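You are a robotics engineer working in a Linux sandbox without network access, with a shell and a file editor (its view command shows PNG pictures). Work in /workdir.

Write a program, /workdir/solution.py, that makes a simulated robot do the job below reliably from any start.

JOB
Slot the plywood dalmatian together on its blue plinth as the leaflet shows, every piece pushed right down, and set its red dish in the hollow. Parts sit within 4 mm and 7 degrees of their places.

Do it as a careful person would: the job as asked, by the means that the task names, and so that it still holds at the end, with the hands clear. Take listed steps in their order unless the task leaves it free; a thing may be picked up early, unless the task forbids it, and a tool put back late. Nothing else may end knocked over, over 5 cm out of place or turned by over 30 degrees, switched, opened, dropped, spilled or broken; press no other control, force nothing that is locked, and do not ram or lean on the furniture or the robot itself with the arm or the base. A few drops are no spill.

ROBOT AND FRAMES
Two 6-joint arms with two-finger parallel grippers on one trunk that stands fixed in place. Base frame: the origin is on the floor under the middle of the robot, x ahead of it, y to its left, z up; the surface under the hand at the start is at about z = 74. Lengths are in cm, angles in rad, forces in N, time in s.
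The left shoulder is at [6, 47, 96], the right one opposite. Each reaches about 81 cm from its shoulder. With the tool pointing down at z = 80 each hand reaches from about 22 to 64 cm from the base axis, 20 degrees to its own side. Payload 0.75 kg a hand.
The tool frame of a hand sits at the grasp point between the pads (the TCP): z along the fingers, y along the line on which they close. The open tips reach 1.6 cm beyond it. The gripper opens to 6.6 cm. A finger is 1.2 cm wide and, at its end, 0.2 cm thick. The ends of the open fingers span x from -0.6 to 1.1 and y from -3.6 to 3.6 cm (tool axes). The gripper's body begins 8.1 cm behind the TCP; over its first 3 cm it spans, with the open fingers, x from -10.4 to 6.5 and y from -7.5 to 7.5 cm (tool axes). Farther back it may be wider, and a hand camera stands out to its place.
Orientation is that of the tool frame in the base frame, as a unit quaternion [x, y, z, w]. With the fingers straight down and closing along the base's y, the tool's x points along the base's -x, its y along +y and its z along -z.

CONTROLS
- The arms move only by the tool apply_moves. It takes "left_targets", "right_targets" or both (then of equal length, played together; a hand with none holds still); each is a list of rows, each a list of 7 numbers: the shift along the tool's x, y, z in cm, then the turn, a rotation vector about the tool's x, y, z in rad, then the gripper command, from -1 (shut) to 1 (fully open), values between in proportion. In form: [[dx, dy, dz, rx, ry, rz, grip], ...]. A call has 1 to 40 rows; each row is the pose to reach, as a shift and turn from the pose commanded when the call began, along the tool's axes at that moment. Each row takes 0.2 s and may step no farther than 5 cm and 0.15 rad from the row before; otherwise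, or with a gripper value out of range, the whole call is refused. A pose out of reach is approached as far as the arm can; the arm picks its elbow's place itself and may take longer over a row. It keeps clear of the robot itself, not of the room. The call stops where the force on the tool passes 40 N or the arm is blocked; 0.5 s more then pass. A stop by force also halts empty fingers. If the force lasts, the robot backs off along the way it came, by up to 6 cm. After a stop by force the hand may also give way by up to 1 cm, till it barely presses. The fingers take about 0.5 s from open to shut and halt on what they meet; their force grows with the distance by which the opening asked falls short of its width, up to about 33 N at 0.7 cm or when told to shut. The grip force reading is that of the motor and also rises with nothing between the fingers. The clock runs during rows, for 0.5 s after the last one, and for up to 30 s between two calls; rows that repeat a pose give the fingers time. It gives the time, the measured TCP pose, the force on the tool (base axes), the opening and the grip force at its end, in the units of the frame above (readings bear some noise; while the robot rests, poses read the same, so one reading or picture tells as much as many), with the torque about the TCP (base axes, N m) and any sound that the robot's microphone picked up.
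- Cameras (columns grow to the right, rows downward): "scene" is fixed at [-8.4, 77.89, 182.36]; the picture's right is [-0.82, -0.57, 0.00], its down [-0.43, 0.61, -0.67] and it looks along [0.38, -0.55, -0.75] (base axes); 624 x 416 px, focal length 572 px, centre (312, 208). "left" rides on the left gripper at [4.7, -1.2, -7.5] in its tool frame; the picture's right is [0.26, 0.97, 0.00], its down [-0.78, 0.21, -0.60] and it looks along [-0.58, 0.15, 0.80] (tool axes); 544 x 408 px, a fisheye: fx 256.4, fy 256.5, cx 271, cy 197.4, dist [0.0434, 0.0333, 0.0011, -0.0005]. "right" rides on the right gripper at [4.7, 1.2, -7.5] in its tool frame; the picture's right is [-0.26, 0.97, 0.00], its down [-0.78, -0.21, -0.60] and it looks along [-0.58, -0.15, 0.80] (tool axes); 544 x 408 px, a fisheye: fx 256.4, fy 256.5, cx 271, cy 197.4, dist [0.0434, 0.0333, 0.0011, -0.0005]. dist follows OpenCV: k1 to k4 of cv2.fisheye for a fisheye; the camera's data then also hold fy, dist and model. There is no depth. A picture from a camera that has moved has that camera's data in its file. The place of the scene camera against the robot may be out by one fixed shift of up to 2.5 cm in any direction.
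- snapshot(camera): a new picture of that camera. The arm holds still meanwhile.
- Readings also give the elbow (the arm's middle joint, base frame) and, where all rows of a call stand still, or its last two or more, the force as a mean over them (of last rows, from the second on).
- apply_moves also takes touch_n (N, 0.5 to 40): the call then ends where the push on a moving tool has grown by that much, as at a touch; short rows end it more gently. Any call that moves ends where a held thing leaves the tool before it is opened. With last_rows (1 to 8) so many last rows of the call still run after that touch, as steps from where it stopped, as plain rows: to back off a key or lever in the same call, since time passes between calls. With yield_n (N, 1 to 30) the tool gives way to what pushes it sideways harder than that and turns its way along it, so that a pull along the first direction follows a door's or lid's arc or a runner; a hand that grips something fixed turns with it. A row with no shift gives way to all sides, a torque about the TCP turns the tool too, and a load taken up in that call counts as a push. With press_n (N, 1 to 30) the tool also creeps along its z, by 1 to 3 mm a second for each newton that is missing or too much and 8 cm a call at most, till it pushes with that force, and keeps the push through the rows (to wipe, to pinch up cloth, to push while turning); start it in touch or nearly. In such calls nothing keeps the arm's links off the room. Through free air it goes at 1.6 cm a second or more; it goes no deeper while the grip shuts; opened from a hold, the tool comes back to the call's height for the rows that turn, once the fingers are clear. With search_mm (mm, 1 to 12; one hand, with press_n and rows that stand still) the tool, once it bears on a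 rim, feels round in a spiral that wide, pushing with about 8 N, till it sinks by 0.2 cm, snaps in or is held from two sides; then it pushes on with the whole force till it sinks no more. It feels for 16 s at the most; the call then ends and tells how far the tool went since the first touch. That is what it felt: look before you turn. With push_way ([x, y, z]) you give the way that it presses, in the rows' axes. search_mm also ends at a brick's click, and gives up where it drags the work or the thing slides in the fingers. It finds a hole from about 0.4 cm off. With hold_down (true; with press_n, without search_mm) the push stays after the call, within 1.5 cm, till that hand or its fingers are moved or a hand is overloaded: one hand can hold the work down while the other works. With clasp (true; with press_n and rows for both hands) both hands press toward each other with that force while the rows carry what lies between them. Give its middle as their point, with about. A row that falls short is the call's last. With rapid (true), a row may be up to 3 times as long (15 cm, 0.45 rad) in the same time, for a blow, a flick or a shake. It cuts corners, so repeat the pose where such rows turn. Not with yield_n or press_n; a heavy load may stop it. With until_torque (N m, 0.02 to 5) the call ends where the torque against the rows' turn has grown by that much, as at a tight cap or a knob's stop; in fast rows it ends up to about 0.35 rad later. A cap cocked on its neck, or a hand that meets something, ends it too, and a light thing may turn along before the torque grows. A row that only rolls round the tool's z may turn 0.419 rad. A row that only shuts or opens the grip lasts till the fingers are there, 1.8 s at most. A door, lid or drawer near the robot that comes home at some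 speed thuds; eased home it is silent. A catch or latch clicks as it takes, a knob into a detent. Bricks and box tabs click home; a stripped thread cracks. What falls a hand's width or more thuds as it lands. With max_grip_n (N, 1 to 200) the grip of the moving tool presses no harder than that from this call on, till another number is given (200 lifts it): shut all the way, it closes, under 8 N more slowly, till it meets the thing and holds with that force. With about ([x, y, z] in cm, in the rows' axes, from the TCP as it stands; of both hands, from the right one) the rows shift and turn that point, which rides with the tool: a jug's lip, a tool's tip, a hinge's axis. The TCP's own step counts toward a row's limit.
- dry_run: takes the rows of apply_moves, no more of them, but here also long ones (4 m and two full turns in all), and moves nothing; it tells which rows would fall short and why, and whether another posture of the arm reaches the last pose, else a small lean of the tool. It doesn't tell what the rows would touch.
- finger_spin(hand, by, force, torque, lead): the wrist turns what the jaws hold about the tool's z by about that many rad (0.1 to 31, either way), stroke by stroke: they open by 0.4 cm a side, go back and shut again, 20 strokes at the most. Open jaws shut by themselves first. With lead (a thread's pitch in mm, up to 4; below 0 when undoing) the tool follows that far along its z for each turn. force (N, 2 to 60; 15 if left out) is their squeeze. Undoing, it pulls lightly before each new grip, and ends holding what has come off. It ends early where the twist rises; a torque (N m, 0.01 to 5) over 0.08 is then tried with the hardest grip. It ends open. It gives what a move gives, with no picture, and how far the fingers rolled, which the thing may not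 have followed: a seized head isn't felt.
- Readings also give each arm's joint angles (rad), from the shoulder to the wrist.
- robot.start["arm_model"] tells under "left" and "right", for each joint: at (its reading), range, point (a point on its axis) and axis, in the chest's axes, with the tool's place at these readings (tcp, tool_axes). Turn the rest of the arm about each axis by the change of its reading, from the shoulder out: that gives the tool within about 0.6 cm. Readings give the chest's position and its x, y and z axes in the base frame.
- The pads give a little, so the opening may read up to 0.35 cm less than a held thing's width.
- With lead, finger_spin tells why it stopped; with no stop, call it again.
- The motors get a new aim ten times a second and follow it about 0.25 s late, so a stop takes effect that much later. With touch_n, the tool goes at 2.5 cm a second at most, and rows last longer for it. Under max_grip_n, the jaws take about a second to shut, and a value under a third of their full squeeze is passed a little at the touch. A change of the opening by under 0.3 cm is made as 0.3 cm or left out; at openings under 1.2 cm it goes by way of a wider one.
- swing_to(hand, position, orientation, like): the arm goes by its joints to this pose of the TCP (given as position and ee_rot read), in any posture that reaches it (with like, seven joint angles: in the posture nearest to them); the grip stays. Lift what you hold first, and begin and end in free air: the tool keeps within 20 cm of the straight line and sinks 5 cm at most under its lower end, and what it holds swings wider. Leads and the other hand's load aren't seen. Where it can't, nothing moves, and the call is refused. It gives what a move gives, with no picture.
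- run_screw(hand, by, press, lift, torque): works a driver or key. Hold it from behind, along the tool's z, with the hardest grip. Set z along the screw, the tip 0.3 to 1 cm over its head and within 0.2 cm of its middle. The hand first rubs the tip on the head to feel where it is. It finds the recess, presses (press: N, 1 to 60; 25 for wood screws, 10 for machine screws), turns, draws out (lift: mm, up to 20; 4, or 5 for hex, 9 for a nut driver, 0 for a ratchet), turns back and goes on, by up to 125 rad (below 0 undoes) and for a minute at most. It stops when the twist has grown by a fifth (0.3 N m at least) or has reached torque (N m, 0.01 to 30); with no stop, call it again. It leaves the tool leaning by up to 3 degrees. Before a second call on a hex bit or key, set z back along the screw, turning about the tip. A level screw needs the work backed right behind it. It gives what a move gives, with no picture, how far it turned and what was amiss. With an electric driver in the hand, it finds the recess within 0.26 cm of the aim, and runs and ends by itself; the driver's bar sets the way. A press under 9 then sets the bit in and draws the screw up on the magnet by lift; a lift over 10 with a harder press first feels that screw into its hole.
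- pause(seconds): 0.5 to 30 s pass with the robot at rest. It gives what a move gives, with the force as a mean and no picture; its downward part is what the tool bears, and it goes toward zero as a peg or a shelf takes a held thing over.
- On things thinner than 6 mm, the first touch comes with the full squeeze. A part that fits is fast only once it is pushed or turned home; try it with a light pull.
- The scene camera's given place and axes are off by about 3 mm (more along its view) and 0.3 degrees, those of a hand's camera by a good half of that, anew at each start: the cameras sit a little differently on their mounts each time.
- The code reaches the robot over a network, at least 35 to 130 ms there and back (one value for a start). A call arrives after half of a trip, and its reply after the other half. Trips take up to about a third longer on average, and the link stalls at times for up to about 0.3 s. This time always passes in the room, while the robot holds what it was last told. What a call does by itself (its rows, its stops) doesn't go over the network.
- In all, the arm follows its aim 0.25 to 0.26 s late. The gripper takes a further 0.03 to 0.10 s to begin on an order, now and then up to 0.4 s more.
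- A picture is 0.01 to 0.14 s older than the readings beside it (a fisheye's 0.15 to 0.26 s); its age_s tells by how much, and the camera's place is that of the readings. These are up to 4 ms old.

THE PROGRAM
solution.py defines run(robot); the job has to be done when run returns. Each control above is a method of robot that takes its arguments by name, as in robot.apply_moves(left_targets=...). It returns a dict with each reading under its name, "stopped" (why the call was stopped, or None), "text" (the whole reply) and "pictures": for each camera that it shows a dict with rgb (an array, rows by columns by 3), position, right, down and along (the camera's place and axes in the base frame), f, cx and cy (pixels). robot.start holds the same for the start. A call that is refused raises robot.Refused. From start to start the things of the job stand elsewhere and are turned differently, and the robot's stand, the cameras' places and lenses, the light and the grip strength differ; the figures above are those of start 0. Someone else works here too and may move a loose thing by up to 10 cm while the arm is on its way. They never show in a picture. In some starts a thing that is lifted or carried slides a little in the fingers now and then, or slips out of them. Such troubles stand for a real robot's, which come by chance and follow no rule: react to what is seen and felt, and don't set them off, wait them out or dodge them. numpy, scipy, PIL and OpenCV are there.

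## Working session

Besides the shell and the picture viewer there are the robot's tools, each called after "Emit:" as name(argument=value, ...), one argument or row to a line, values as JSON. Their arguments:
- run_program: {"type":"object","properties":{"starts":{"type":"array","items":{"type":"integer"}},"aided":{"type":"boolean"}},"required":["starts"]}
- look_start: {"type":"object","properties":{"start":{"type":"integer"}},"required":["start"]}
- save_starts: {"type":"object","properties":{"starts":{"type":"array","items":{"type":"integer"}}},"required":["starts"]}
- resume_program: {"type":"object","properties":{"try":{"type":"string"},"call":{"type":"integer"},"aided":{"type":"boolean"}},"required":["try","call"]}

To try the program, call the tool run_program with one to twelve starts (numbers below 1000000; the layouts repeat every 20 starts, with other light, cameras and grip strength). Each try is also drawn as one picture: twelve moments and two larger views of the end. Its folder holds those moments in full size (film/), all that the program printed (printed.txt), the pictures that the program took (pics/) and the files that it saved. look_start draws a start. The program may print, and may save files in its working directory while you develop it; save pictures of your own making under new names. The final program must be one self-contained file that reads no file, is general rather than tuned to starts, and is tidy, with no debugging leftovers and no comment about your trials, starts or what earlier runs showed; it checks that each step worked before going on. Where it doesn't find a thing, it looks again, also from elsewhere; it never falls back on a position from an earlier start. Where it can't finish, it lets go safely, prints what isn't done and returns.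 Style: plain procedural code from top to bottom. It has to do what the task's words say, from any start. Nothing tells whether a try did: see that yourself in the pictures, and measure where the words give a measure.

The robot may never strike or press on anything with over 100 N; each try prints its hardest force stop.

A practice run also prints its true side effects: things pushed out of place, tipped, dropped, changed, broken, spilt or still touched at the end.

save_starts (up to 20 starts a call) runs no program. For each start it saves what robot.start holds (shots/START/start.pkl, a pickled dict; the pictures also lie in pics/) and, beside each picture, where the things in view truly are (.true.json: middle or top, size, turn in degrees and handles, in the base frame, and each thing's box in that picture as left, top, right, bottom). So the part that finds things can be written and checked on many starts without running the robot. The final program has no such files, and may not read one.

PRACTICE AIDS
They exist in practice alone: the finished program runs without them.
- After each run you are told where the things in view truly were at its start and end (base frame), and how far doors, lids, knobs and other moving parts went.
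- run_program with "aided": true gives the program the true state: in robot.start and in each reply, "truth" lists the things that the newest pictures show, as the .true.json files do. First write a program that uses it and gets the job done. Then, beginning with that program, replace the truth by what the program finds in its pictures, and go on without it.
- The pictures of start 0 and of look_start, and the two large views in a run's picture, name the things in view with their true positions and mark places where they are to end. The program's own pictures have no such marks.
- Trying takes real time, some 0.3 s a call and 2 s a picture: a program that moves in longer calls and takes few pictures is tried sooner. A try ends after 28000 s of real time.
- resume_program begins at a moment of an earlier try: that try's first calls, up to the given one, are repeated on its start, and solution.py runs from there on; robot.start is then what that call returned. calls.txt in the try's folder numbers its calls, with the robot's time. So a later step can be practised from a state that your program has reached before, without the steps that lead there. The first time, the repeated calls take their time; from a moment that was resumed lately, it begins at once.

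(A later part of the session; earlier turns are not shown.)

```bash
cd /workdir && cat dev/p8_build.py
```

```text
# ---------------------------------------------------------------- looking

SLOT_PLAY = np.r_[0.1, 0.05, 0.05, np.radians([1.0, 0.5, 0.7])]
SEAT_PLAY = np.r_[0.04, 0.04, 0.04, np.radians([0.8, 1.5, 0.6])]
UNSEATED = np.r_[0.12, 0.4, 0.12, np.radians([1.5, 3, 2])]
TILTED = np.r_[0.12, 0.12, 0.2, np.radians([3, 3, 0.2])]
TRUST = np.array([0.8, 0.5, 0.8, 0.8, 1, 0.6])

# Places from which the left hand overlooks the table, with its swing and tilt; the right hand mirrors them.
VIEWPOINTS = [((38, 32, 104), 0, -10), ((30, 14, 103), -30, 10), ((36, 4, 100), -50, 15), ((40, 14, 102), 10, -5),
              ((30, 36, 108), 10, 10), ((28, 22, 110), -10, 10), ((44, 30, 108), -30, -5), ((30, 8, 108), -20, 0)]


def other_hand(hand):
    return 'right' if hand == 'left' else 'left'


def park(robot, hand):
    T = leaning((24, -38 * SENSE[hand], 104), 180, 0)
    if np.linalg.norm(gap(T, tool_now(hand))[:3]) > 5:
        travel(robot, hand, T)


def take_turn(robot, hand):
    """Gives this hand the table to itself."""
    park(robot, other_hand(hand))
    WORLD['hand'] = hand


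def look_round(robot, hand, viewpoints):
    """Views from one place after another, with the hand and its load above everything on the table."""
    take_turn(robot, hand)
    side, top = -SENSE[hand], cloud_now()[:, 2].max()
    for (x, y, z), swing, tilt in viewpoints:
        T = leaning((x, side * y, z), 180 + side * swing, tilt)
        load = [cloud_of([(name, T @ PIECES[name]['pose'])])[:-1, 2].min() for name in pieces_on(hand)]
        travel(robot, hand, within_reach(hand, raised(T, max(0, top + 3 - min(load + [z - 2])))))
        yield take_view(robot, hand)


def sight(view, board):
    return bool(board in WORLD['known'] and register(view, board)) or detect(view, board)


def find(robot, hand, board):
    """Searches for a board that isn't where it was expected. Tells whether it was found."""
    DEBUG('FIND', board, WORLD['x'][BLOCK[board]] * (1, 1, 57.3))
    loosen(board, 0.5, 2)
    for looker in (hand, other_hand(hand)) if board == 'plinth' else (hand,):
        for view in look_round(robot, looker, VIEWPOINTS[board == 'plinth':]):
            if sight(view, board):
                DEBUG('FOUND', view, WORLD['x'][BLOCK[board]] * (1, 1, 57.3))
                return True
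    return False


def regain(robot, hand, board, rise):
    """Lifts the hand clear and looks for the board from there, then from elsewhere. Tells whether it was found."""
    travel(robot, hand, within_reach(hand, raised(tool_now(hand), rise)))
    return sight(take_view(robot, hand), board) or find(robot, hand, board)


def survey(robot):
    """Finds the plinth, the racks and the table's ends. Tells whether all were found."""
    views = []
    for viewpoints in (VIEWPOINTS[:4], VIEWPOINTS[4:], VIEWPOINTS):
        for hand in HANDS:
            for view in look_round(robot, hand, viewpoints):
                views.append(view)
                for board in (hand + ' rack', 'plinth'):
                    sight(view, board)
        if len(WORLD['known']) == len(BOARDS):
            find_table_ends(views)
            DEBUG('survey', WORLD['x'][24:].reshape(3, 3) * (1, 1, 57.3), WORLD['front'], WORLD['back'])
            return True
    return False


def see_held(view, name):
    """Fits the held piece to the view and keeps its pose in the hand. Tells whether it was found."""
    hand = view['hand']
    names = things(hands=[hand])
    k, tool, best = names.index(name), tool_now(hand), (0.5, None)
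    for slip in (1, 3, 8):
        sigma = np.r_[0.1 * slip, 0.1, 0.1 * slip, np.radians([2 if name == 'dish' else 0.5, 1.5 * slip, 0.5])]
        result = fit(view, camera_now(hand), np.zeros(6), bodies_of(names), [k],
                     [(tool @ pose((0.4, 0, 0.8)), [k], sigma)], search=slip > 1)
        best = max(best, (share_found(result, [k], 12) - 0.01 * slip, result), key=lambda item: item[0])
        if best[0] > 0.72:
            break
    DEBUG('  held', view, best[1] or result, slip, best[0], best[1] and gap(PIECES[name]['pose'], inv(tool) @ best[1]['bodies'][k][1]))
    if best[1] is not None:
        PIECES[name]['pose'] = inv(tool) @ best[1]['bodies'][k][1]
    return best[1] is not None


def off_seat(name, T):
    """Shift and turn of a piece at T from its seat, in its own axes at its joints."""
    return gap(PIECES[name]['seat'] @ joint_frame(name), T @ joint_frame(name))


def keep_pose(name, T, trust):
    """Notes how a piece stands on the plinth, trusting each part of its offset so far. It can't be below its seat."""
    off = off_seat(name, T) * trust
    up = 2 if name == 'dish' else 1
    off[up] = max(off[up], 0)
    PIECES[name]['pose'] = PIECES[name]['seat'] @ joint_frame(name) @ nudge(off) @ inv(joint_frame(name))


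def is_set(name):
    return PIECES[name]['on'] == 'plinth'


def off_goal(name, board, goal):
    """How far each of the piece's joints is from the goal, in the board's axes."""
    return apply(inv(board_pose(board)) @ pose_of(name), joint_points(name)) - apply(goal, joint_points(name))


def misfit(name):
    """How far a piece stands above or beside its seat, as a share of what the job allows."""
    off = off_goal(name, 'plinth', PIECES[name]['seat'])
    off[:, 2] = np.maximum(off[:, 2], 0)
    turned = off_seat(name, PIECES[name]['pose'])[3:5 if name == 'dish' else 6]
    return max(np.linalg.norm(off, axis=1).max() / 0.4, np.linalg.norm(turned) / np.radians(7))


def play_of(name):
    return TILTED if name == 'dish' else UNSEATED if is_set(name) else SLOT_PLAY


def see_board(view, board, watched=(), doubtful=None):
    """Fits a board and the pieces on it and keeps how they stand. Gives the fit or None.

    A piece that doesn't show where it should is searched for by itself, sooner if it is watched.
    The fit also gives, for each piece, its pose on the board and the share of its edges that was found.
    """
    slack = {name: SEAT_PLAY for name in pieces_on(board) if is_set(name)}
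    slack.update({doubtful: play_of(doubtful)} if doubtful else {})
    result = register(view, board, slack)
    if result is None:
        return None
    bodies, result['found'], result['poses'] = result['bodies'], {}, {}
    for name in slack:
        k, trust = result['names'].index(name), 1 if name == doubtful else TRUST
        found, clear = share_found(result, [k], 12), result['count'][k] > 40
        for wider in (1, 3):
            if found < (0.7 if name in watched else 0.45 * clear):
                trial = fit(view, result['camera'], np.zeros(6), bodies, [k],
                            [(bodies[k][1] @ joint_frame(name), [k], play_of(name) * wider)])
                DEBUG('   refit', name, found, wider, share_found(trial, [k], 12), gap(bodies[k][1] @ joint_frame(name), trial['bodies'][k][1] @ joint_frame(name)))
                if share_found(trial, [k], 25) > max(found + 0.05 * (1 + wider), 0.55 + 0.03 * wider):
                    bodies, found, trust = trial['bodies'], share_found(trial, [k], 25), 1
        result['found'][name], result['poses'][name] = found, inv(result['board']) @ bodies[k][1]
        piece = PIECES[name]
        if found > 0.5 and is_set(name):
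            keep_pose(name, result['poses'][name], trust)
            piece['amiss'] = misfit(name) > piece['allowed'] + 0.15
            if piece['amiss'] and piece['done']: DEBUG('  AMISS', name, view, found, off_seat(name, piece['pose']))
        elif found > 0.5:
            piece['pose'] = result['poses'][name]
        elif clear and found < 0.35:
            piece['amiss'] = True
            DEBUG('  AMISS', name, view, found, result['count'][k])
    return result


def inspect(robot, name):
    """Looks at a piece from above its grip and, if it shows badly, from either side. Tells whether it is there."""
    hand, board, grip = hand_for(name), PIECES[name]['on'], PIECES[name]['grip']
    for rise, aside, least in ((0, 0, 0.62), (2, 4, 0.55), (2, -4, 0.55), (0, 0, 0.4)):
        take_turn(robot, hand)
        ARMS[hand]['grip'] = FULL_OPENING if name == 'dish' else 2.4
        T = clear_above(hand, pose_of(name) @ grip @ pose((0, aside, 0)), lift_clear(name, grip) + rise)
        if np.linalg.norm(gap(T, tool_now(hand))[:3]) > 2:
            travel(robot, hand, T)
        view = take_view(robot, hand)
        result = see_board(view, board, [name], name)
        DEBUG('placed' if board == 'plinth' else 'rack', view, result, result and result['found'][name], result and board == 'plinth' and off_seat(name, result['poses'][name]))
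        if result and result['found'][name] > least:
            return True
        if result is None:
            find(robot, hand, board)
    return False


# ---------------------------------------------------------------- pushing the plinth

def plinth_place():
    return WORLD['x'][BLOCK['plinth']].copy()


def push(robot, hand, stroke, stance):
    """Makes one push with the shut fingertips and sees where the plinth went. Tells whether it was seen."""
    take_turn(robot, hand)
    planned, ARMS[hand]['grip'] = plinth_place(), 0
    travel(robot, hand, stroke_path(planned, stroke, stance)[0])
    if not see_board(take_view(robot, hand), 'plinth'):
        if not find(robot, hand, 'plinth'):
            return False
        if np.abs((plinth_place() - planned) * (1, 1, 15)).max() > 1.5:
            return True
        take_turn(robot, hand)
        travel(robot, hand, stroke_path(plinth_place(), stroke, stance)[0])
    before = plinth_place()
    above, start, *along, back, clear = stroke_path(before, stroke, stance)
    if go(robot, hand, start, 1.0):
        settle(robot, hand, start, [FINGERTIP], 0.3, 3)
    if np.linalg.norm(apply(start, FINGERTIP) - apply(tool_now(hand), FINGERTIP)) < 0.9:
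        shove(robot, hand, [joints_to(hand, T) for T in along])
        done = np.argmin([np.linalg.norm(gap(T, tool_now(hand))[:3]) for T in along]) / (len(along) - 1) * stroke[1]
        loosen('plinth', 0.2 + 0.06 * done, 1 + 0.6 * done, shifted(before, slide_of(stroke[0], done)))
    off = pose(back[:3, 3] - along[-1][:3, 3]) @ tool_now(hand)
    follow(robot, hand, [joints_to(hand, T) for T in (tool_now(hand), off, raised(off, 3))], free=False)
    seen = regain(robot, hand, 'plinth', 9)
    moved = np.linalg.norm((plinth_place() - before)[:2]) > 0.3 * stroke[1]
    PLAN['barred'] = [] if moved else PLAN['barred'] + [(hand, stroke[0])]
    DEBUG('PUSH', len(LOG) - 1, hand, stroke, [k for k, s in enumerate(STANCES) if s is stance], before * (1, 1, 57.3), slide_of(*stroke) * (1, 1, 57.3), np.r_[turn('z', -57.3 * before[2])[:2, :2] @ (plinth_place() - before)[:2], 57.3 * (plinth_place() - before)[2]], leeway(plinth_place()[None]))
    return seen


def arrange(robot, name):
    """Pushes the plinth to where this piece and the later ones can be set. Gives the way to set it, or None."""
    names, fresh = list(STEPS)[list(STEPS).index(name):], False
    for _ in range(40):
        if name not in PLAN.get('before', ()) or np.abs(PLAN['racks'] - WORLD['x'][RACK_BLOCKS]).max() > 1.5:
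            plan_pushes(names)
            fresh = True
        chosen = next_push(name, WORLD['hand'])
        if not fresh and (chosen or best_way(name) is None):
            PLAN.clear()
        elif chosen is None:
            break
        elif not push(robot, *chosen):
            return None
    return best_way(name)


# ---------------------------------------------------------------- taking and setting a piece

CATCH_FORCE = 5.5
BONE_DROP = 0.8

# Offsets from the seen place of a slot, to be tried in turn when a piece catches on a rim.
AIMS = 0.11 * np.array([(0, 0), (0, 0), (0, 0), (1, 1), (-1, -1), (1, -1), (-1, 1), (0, 0), (2, 0), (-2, 0), (0, 2), (0, -2)])


def holding(name):
    arm = ARMS[hand_for(name)]
    return arm['grip'] == 0 and arm['opening'] > (3 if name == 'dish' else 0.15)


def clearing(name):
    """An opening that lets go of the piece without touching its neighbours."""
    return 5.8 if name == 'dish' else 1.3 if 'rib' in name else 2.0


def grasp(robot, name):
    """Comes down on the piece and shuts the fingers. Tells whether they hold it."""
    hand, piece, tip = hand_for(name), PIECES[name], pose(FINGERTIP)
    at, grip = pose_of(name), piece['grip'] @ pose((0, -ARMS[hand]['midplane'], 0))
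    T = leaned_in(hand, at @ grip)
    above = within_reach(hand, raised(T, lift_clear(name, grip)))
    if np.linalg.norm(gap(above, tool_now(hand))[:3]) > 2.5:
        travel(robot, hand, above)
    settle(robot, hand, above, [FINGERTIP], 0.45, 2)
    if go(robot, hand, T, 1.0):
        settle(robot, hand, T, [FINGERTIP], 0.15)
    DEBUG('at grip', gap(at @ grip, tool_now(hand)))
    if np.abs(gap(T @ tip, tool_now(hand) @ tip)[:3]).max() < 0.6:
        set_grip(robot, hand, 0, max_grip_n=20 if name == 'dish' else 200)
        loosen(piece['on'], 0.2, 0.6)
        if holding(name):
            # The pads draw the piece to their middle and turn it parallel to them.
            off = gap(at @ grip @ tip, tool_now(hand) @ tip) * (1, 0, 1, 0, 1, 0)
            piece.update(on=hand, pose=inv(grip @ tip @ nudge(off) @ inv(tip)), done=False)
            return True
    DEBUG('NO GRASP', ARMS[hand]['opening'])
    set_grip(robot, hand, clearing(name))
    go(robot, hand, above, 1.0, free=False)
    return False


def pick(robot, name):
    """Lifts the piece out of its slot and sees how it sits in the fingers. Gives how far it slid in them."""
    hand, piece = hand_for(name), PIECES[name]
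    if not grasp(robot, name):
        return 0
    tips = apply(inv(piece['pose']), FINGERTIP)
    go(robot, hand, raised(tool_now(hand), 2.5), 0.6, free=False)
    DEBUG('opening', ARMS[hand]['opening'])
    if holding(name) and see_held(take_view(robot, hand), name) and name != 'dish':
        ARMS[hand]['midplane'] = apply(piece['pose'], apply(piece['grip'], FINGERTIP))[1]
    return np.linalg.norm(apply(inv(piece['pose']), FINGERTIP) - tips)


def tool_for(name, board, goal, height=0.0):
    """The tool's pose that has the held piece this high above the goal, a pose on the board."""
    return raised(board_pose(board) @ goal @ inv(PIECES[name]['pose']), height)


def held_points(name):
    return apply(PIECES[name]['pose'], joint_points(name))


def rims_of(name, board):
    return JOINTS[kind_of(name)][1] if board == 'plinth' else [1.2]


def past_rims(name, board):
    """The height under which a piece has surely passed all rims."""
    return 0.35 if (name, board) in (('dish', 'plinth'), ('bone', 'plinth')) else 0.7


def can_set(name, board, seat):
    """Whether the hand still holds the piece, and so that it has the reach and the room to set it there."""
    hand, others = hand_for(name), cloud_now()
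    tools = [tool_for(name, board, seat, height) for height in (0, rims_of(name, board)[0] + 0.35)]
    turned = np.linalg.norm(gap(PIECES[name]['grip'], inv(PIECES[name]['pose']))[3:])
    return (holding(name) and turned < np.radians(25) and arm_room(hand, tools[0], others) > -0.5
            and spare_reach(hand, np.array(tools)).min() > -0.3)


def aim(robot, name, board, seat):
    """Looks at the held piece and at what it slots into. Gives its seat as that now stands, or None."""
    hand, receivers = hand_for(name), STEPS[name][2] if board == 'plinth' else ()
    if not holding(name):
        return None
    view = take_view(robot, hand)
    see_held(view, name)
    result = see_board(view, board, receivers)
    if result is None:
        DEBUG('  dog None', view)
        return None
    if not can_set(name, board, seat):
        DEBUG('  CANNOT SET', view)
        return None
    if any(PIECES[other]['amiss'] and (result['found'][other] < 0.5 or misfit(other) > 1.6) for other in receivers):
        DEBUG('  RECEIVER AMISS', view)
        return None
    shifts = [apply(result['poses'][other] @ inv(PIECES[other]['seat']), point) - point
              for other, point in zip(receivers, apply(seat, joint_points(name)))]
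    DEBUG('  dog', view, result, np.array(shifts).ravel()[:, None].T, off_goal(name, board, seat).ravel()[:, None].T, [round(float(result['found'][o]),2) for o in receivers])
    return pose(np.mean(shifts, 0) * (1, 1, 0)) @ seat if shifts else seat


def lower(robot, name, board, goal, top, bottom):
    """Lowers the held piece step by step. Gives the height at which it caught on something, or None."""
    hand, reached = hand_for(name), top
    for height in np.linspace(top, bottom, int(np.ceil((top - bottom) / 0.85)) + 1)[1:]:
        for attempt in range(3):
            before = reached
            target = min(height, reached - 0.9) if attempt else height
            glide(robot, hand, tool_for(name, board, goal, target), held_points(name), free=False)
            if attempt or name == 'backbone':
                see_held(take_view(robot, hand), name)
            reached = off_goal(name, board, goal)[:, 2].max()
            DEBUG('down', target, off_goal(name, board, goal).ravel()[:, None].T, FORCE(hand))
            if reached < height + 0.25 or ARMS[hand]['force'][2] > CATCH_FORCE or (attempt and reached > before - 0.2):
                break
        if reached > height + 0.25 or not holding(name):
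            return reached
    return None


def feel_round(robot, hand):
    """Presses the held thing lightly on the rim that it stands on, and feels round until it sinks."""
    arm = ARMS[hand]
    reply = robot.apply_moves(**{hand + '_targets': [[0, 0, 0, 0, 0, 0, -1]] * 2}, press_n=6, search_mm=4,
                              push_way=(-arm['read'][2, :3]).tolist())
    note_readings(reply)
    forget_command(arm)


def press_home(robot, name, board, goal):
    glide(robot, hand_for(name), tool_for(name, board, goal, -0.5), held_points(name), free=False)
    DEBUG('press', off_goal(name, board, goal).ravel()[:, None].T, FORCE(hand_for(name)))


def ease_off(robot, name, board, goal):
    """Takes the load off the piece, so that neither it nor the hand springs aside when the fingers open."""
    hand, points = hand_for(name), held_points(name)
    eased = tool_for(name, board, goal, off_goal(name, board, goal)[:, 2].max() + 0.12)
    glide(robot, hand, eased, points, free=False)
    settle(robot, hand, eased, points, 0.1, 4, free=False)
    DEBUG('relaxed', off_goal(name, board, goal).ravel()[:, None].T, FORCE(hand))


def feed(robot, name, board, seat):
    """Feeds the held piece past one rim after the other and presses it home. Tells whether it may be let go."""
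    hand, rims, low = hand_for(name), rims_of(name, board), past_rims(name, board)
    travel(robot, hand, within_reach(hand, tool_for(name, board, seat, rims[0] + 2.2)))
    goal = aim(robot, name, board, seat)
    height, misses = rims[0] + 0.35, 0
    if goal is None or np.abs(off_goal(name, board, goal)[:, :2]).max() > 3:
        return False
    glide(robot, hand, tool_for(name, board, goal, height), held_points(name))
    while misses < len(AIMS):
        goal = aim(robot, name, board, seat)
        if goal is None:
            return False
        if name == 'bone' and board == 'plinth' and height < rims[0]:
            # The bone slides the last bit by itself: a push on it would tip the head.
            settle(robot, hand, tool_for(name, board, goal, BONE_DROP), held_points(name), 0.06, 6, free=False)
            DEBUG('drop', off_goal(name, board, goal).ravel()[:, None].T, len(LOG))
            return True
        goal = pose(np.r_[AIMS[misses], 0]) @ goal
        settle(robot, hand, tool_for(name, board, goal, height), held_points(name), 0.09, 5, hop=0.7)
        DEBUG('settled', height, off_goal(name, board, goal).ravel()[:, None].T, len(LOG))
        below = max([rim + 0.3 for rim in rims if rim + 0.7 < height] + [0])
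        caught = lower(robot, name, board, goal, height, below)
        if caught is None and below > 0:
            height = below
            continue
        if name == 'dish' and caught is not None and caught > low and holding(name):
            feel_round(robot, hand)
            DEBUG('FELT', caught, off_goal(name, board, goal).mean(0))
            caught = off_goal(name, board, goal)[:, 2].mean()
        if caught is None or caught < low:
            press_home(robot, name, board, goal)
            goal = aim(robot, name, board, seat)
            if goal is None or np.abs(off_goal(name, board, goal)[:, :2]).max() > 0.55:
                DEBUG('BESIDE')
                return False
            caught = off_goal(name, board, goal)[:, 2].max()
            if caught < low:
                ease_off(robot, name, board, goal)
                return True
            DEBUG('NOT HOME', caught)
        DEBUG('MISS', caught)
        misses, height = misses + 1, max(caught, rims[-1]) + 0.35
        glide(robot, hand, tool_for(name, board, goal, height), held_points(name), hop=0.7, free=False)
    return False


def let_go(robot, name, board, seat):
    """Opens the fingers and draws them up off the piece."""
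    hand, grip = hand_for(name), inv(PIECES[name]['pose'])
    set_grip(robot, hand, clearing(name))
    PIECES[name].update(on=board, pose=seat, amiss=False)
    go(robot, hand, raised(tool_now(hand), lift_clear(name, grip) + 1), 0.7, free=False)


def set_on(robot, name, board, seat):
    """Slots the held piece into the plinth or its rack and lets go. Tells whether it went in."""
    hand = hand_for(name)
    for _ in range(3):
        if not can_set(name, board, seat):
            break
        take_turn(robot, hand)
        if feed(robot, name, board, seat):
            let_go(robot, name, board, seat)
            return True
        if not (holding(name) and regain(robot, hand, board, 7)):
            break
    return False


def put_back(robot, name):
    """Returns the held piece to its rack. If it won't go into its slot, it is set down on it."""
    hand = hand_for(name)
    rack, place = hand + ' rack', racked(hand + ' rack', name)
    DEBUG('PUT BACK', name)
    if set_on(robot, name, rack, place):
        return
    if holding(name):
        T = leaned_in(hand, board_pose(rack) @ place @ PIECES[name]['grip'])
        travel(robot, hand, within_reach(hand, raised(T, 5)))
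        go(robot, hand, T, 0.5, free=False, touch_n=7)
        let_go(robot, name, rack, place)
    DEBUG('LOST', name, len(LOG), tool_now(hand)[:3, 3])
    PIECES[name]['on'] = None


# ---------------------------------------------------------------- the job

def fetch(robot, name):
    """Readies the plinth for a piece and lifts the piece from its rack. Tells whether the arm can get it there."""
    piece, way = PIECES[name], arrange(robot, name)
    DEBUG('=====', name, way and (way['tilt'], round(float(way['reach']), 1), way['grip'][:3, 3]), LAST['clock'], len(LOG))
    if way is None:
        return False
    piece.update(grip=way['grip'], seat=way['seat'])
    if not inspect(robot, name):
        piece['on'] = None
    elif spare_reach(hand_for(name), pose_of(name) @ way['grip']) > -2 and pick(robot, name) > 0.7:
        put_back(robot, name)
    return True


def straighten(robot, name):
    """Pushes a piece on the plinth squarely down, or lifts it if it stands on a rim. Tells whether that can be done."""
    hand, piece = hand_for(name), PIECES[name]
    T, others = pose_of(name) @ piece['grip'], [other for other in pieces_on('plinth') if other != name]
    later = cloud_of([(other, pose_of(other)) for other in others if list(STEPS).index(other) > list(STEPS).index(name)])
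    lift = name in ('dish', 'bone') or off_goal(name, 'plinth', piece['seat'])[:, 2].max() > past_rims(name, 'plinth')
    DEBUG('STRAIGHTEN', name, off_seat(name, piece['pose']), lift)
    if (spare_reach(hand, T) < 0 or arm_room(hand, T, later, finger_boxes(clearing(name))) < -0.3
            or (lift and any(name in STEPS[other][2] for other in others))):
        return False
    set_grip(robot, hand, clearing(name))
    if lift:
        pick(robot, name)
    elif grasp(robot, name):
        press_home(robot, name, 'plinth', piece['seat'])
        ease_off(robot, name, 'plinth', piece['seat'])
        let_go(robot, name, 'plinth', piece['seat'])
    return True


def recover(robot, name):
    """Looks for a lost piece in its seat and in its rack. Tells whether it was found."""
    piece, rack = PIECES[name], hand_for(name) + ' rack'
    for board, place in (('plinth', piece['seat']), (rack, racked(rack, name))):
        piece.update(on=board, pose=place)
        if inspect(robot, name):
            piece['done'] &= board == 'plinth'
            return True
    piece['on'] = None
    return False


def advance(robot, name):
    """Does the next thing that a piece needs. Tells whether there was anything left to try."""
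    piece = PIECES[name]
    if piece['on'] is None:
        return recover(robot, name)
    if piece['on'] in RACKS:
        return fetch(robot, name)
    if piece['on'] in HANDS:
        if not set_on(robot, name, 'plinth', piece['seat']):
            put_back(robot, name)
    elif not inspect(robot, name):
        piece['on'] = None
    elif misfit(name) < piece['allowed']:
        piece.update(pose=piece['seat'], done=True, amiss=False)
    else:
        piece.update(allowed=min(piece['allowed'] + 0.1, 0.85), amiss=True)
        return straighten(robot, name)
    return True


def undone():
    return [name for name in STEPS if PIECES[name]['amiss'] or not PIECES[name]['done']]


def assemble(robot):
    """Works through the leaflet, going back to any piece that has been disturbed since it was set."""
    passed_over = set()
    while set(undone()) - passed_over:
        name = (pieces_on('left') + pieces_on('right') + [name for name in undone() if name not in passed_over])[0]
        piece = PIECES[name]
        STEP(name)  # DEBUG
        piece['tries'] += 1
        if (piece['tries'] > 20 and piece['on'] not in HANDS) or not advance(robot, name):
            DEBUG('FAILED', name, piece['on'], piece['done'])
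            if not (piece['done'] or is_set(name)):
                return
            piece.update(on='plinth', pose=piece['seat'], done=True, amiss=True)
            passed_over.add(name)


def review(robot):
    """Looks the dog over from both sides."""
    DEBUG('##### review', len(LOG) - 1)
    for hand in HANDS:
        for view in look_round(robot, hand, VIEWPOINTS[1:3]):
            result = see_board(view, 'plinth')
            DEBUG('review', view, result, result and {n: (round(float(result['found'][n]), 2), round(float(misfit(n)), 1)) for n in result['found']})


def build(robot):
    start_arms(robot.start)
    start_world()
    try:
        if survey(robot):
            assemble(robot)
            if all(piece['done'] for piece in PIECES.values()):
                review(robot)
                assemble(robot)
        else:
            print('Not found:', ', '.join(board for board in BOARDS if board not in WORLD['known']))
    except robot.Refused as refusal:
        print('The robot refused a move:', refusal)
    for name in pieces_on('left') + pieces_on('right'):
        put_back(robot, name)
    for hand in HANDS:
        park(robot, hand)
    print('Not done: ' + ', '.join(undone()) if undone() else 'The dog is built and its dish is set.')
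    DEBUG('DONE', undone(), LAST['clock'])
```

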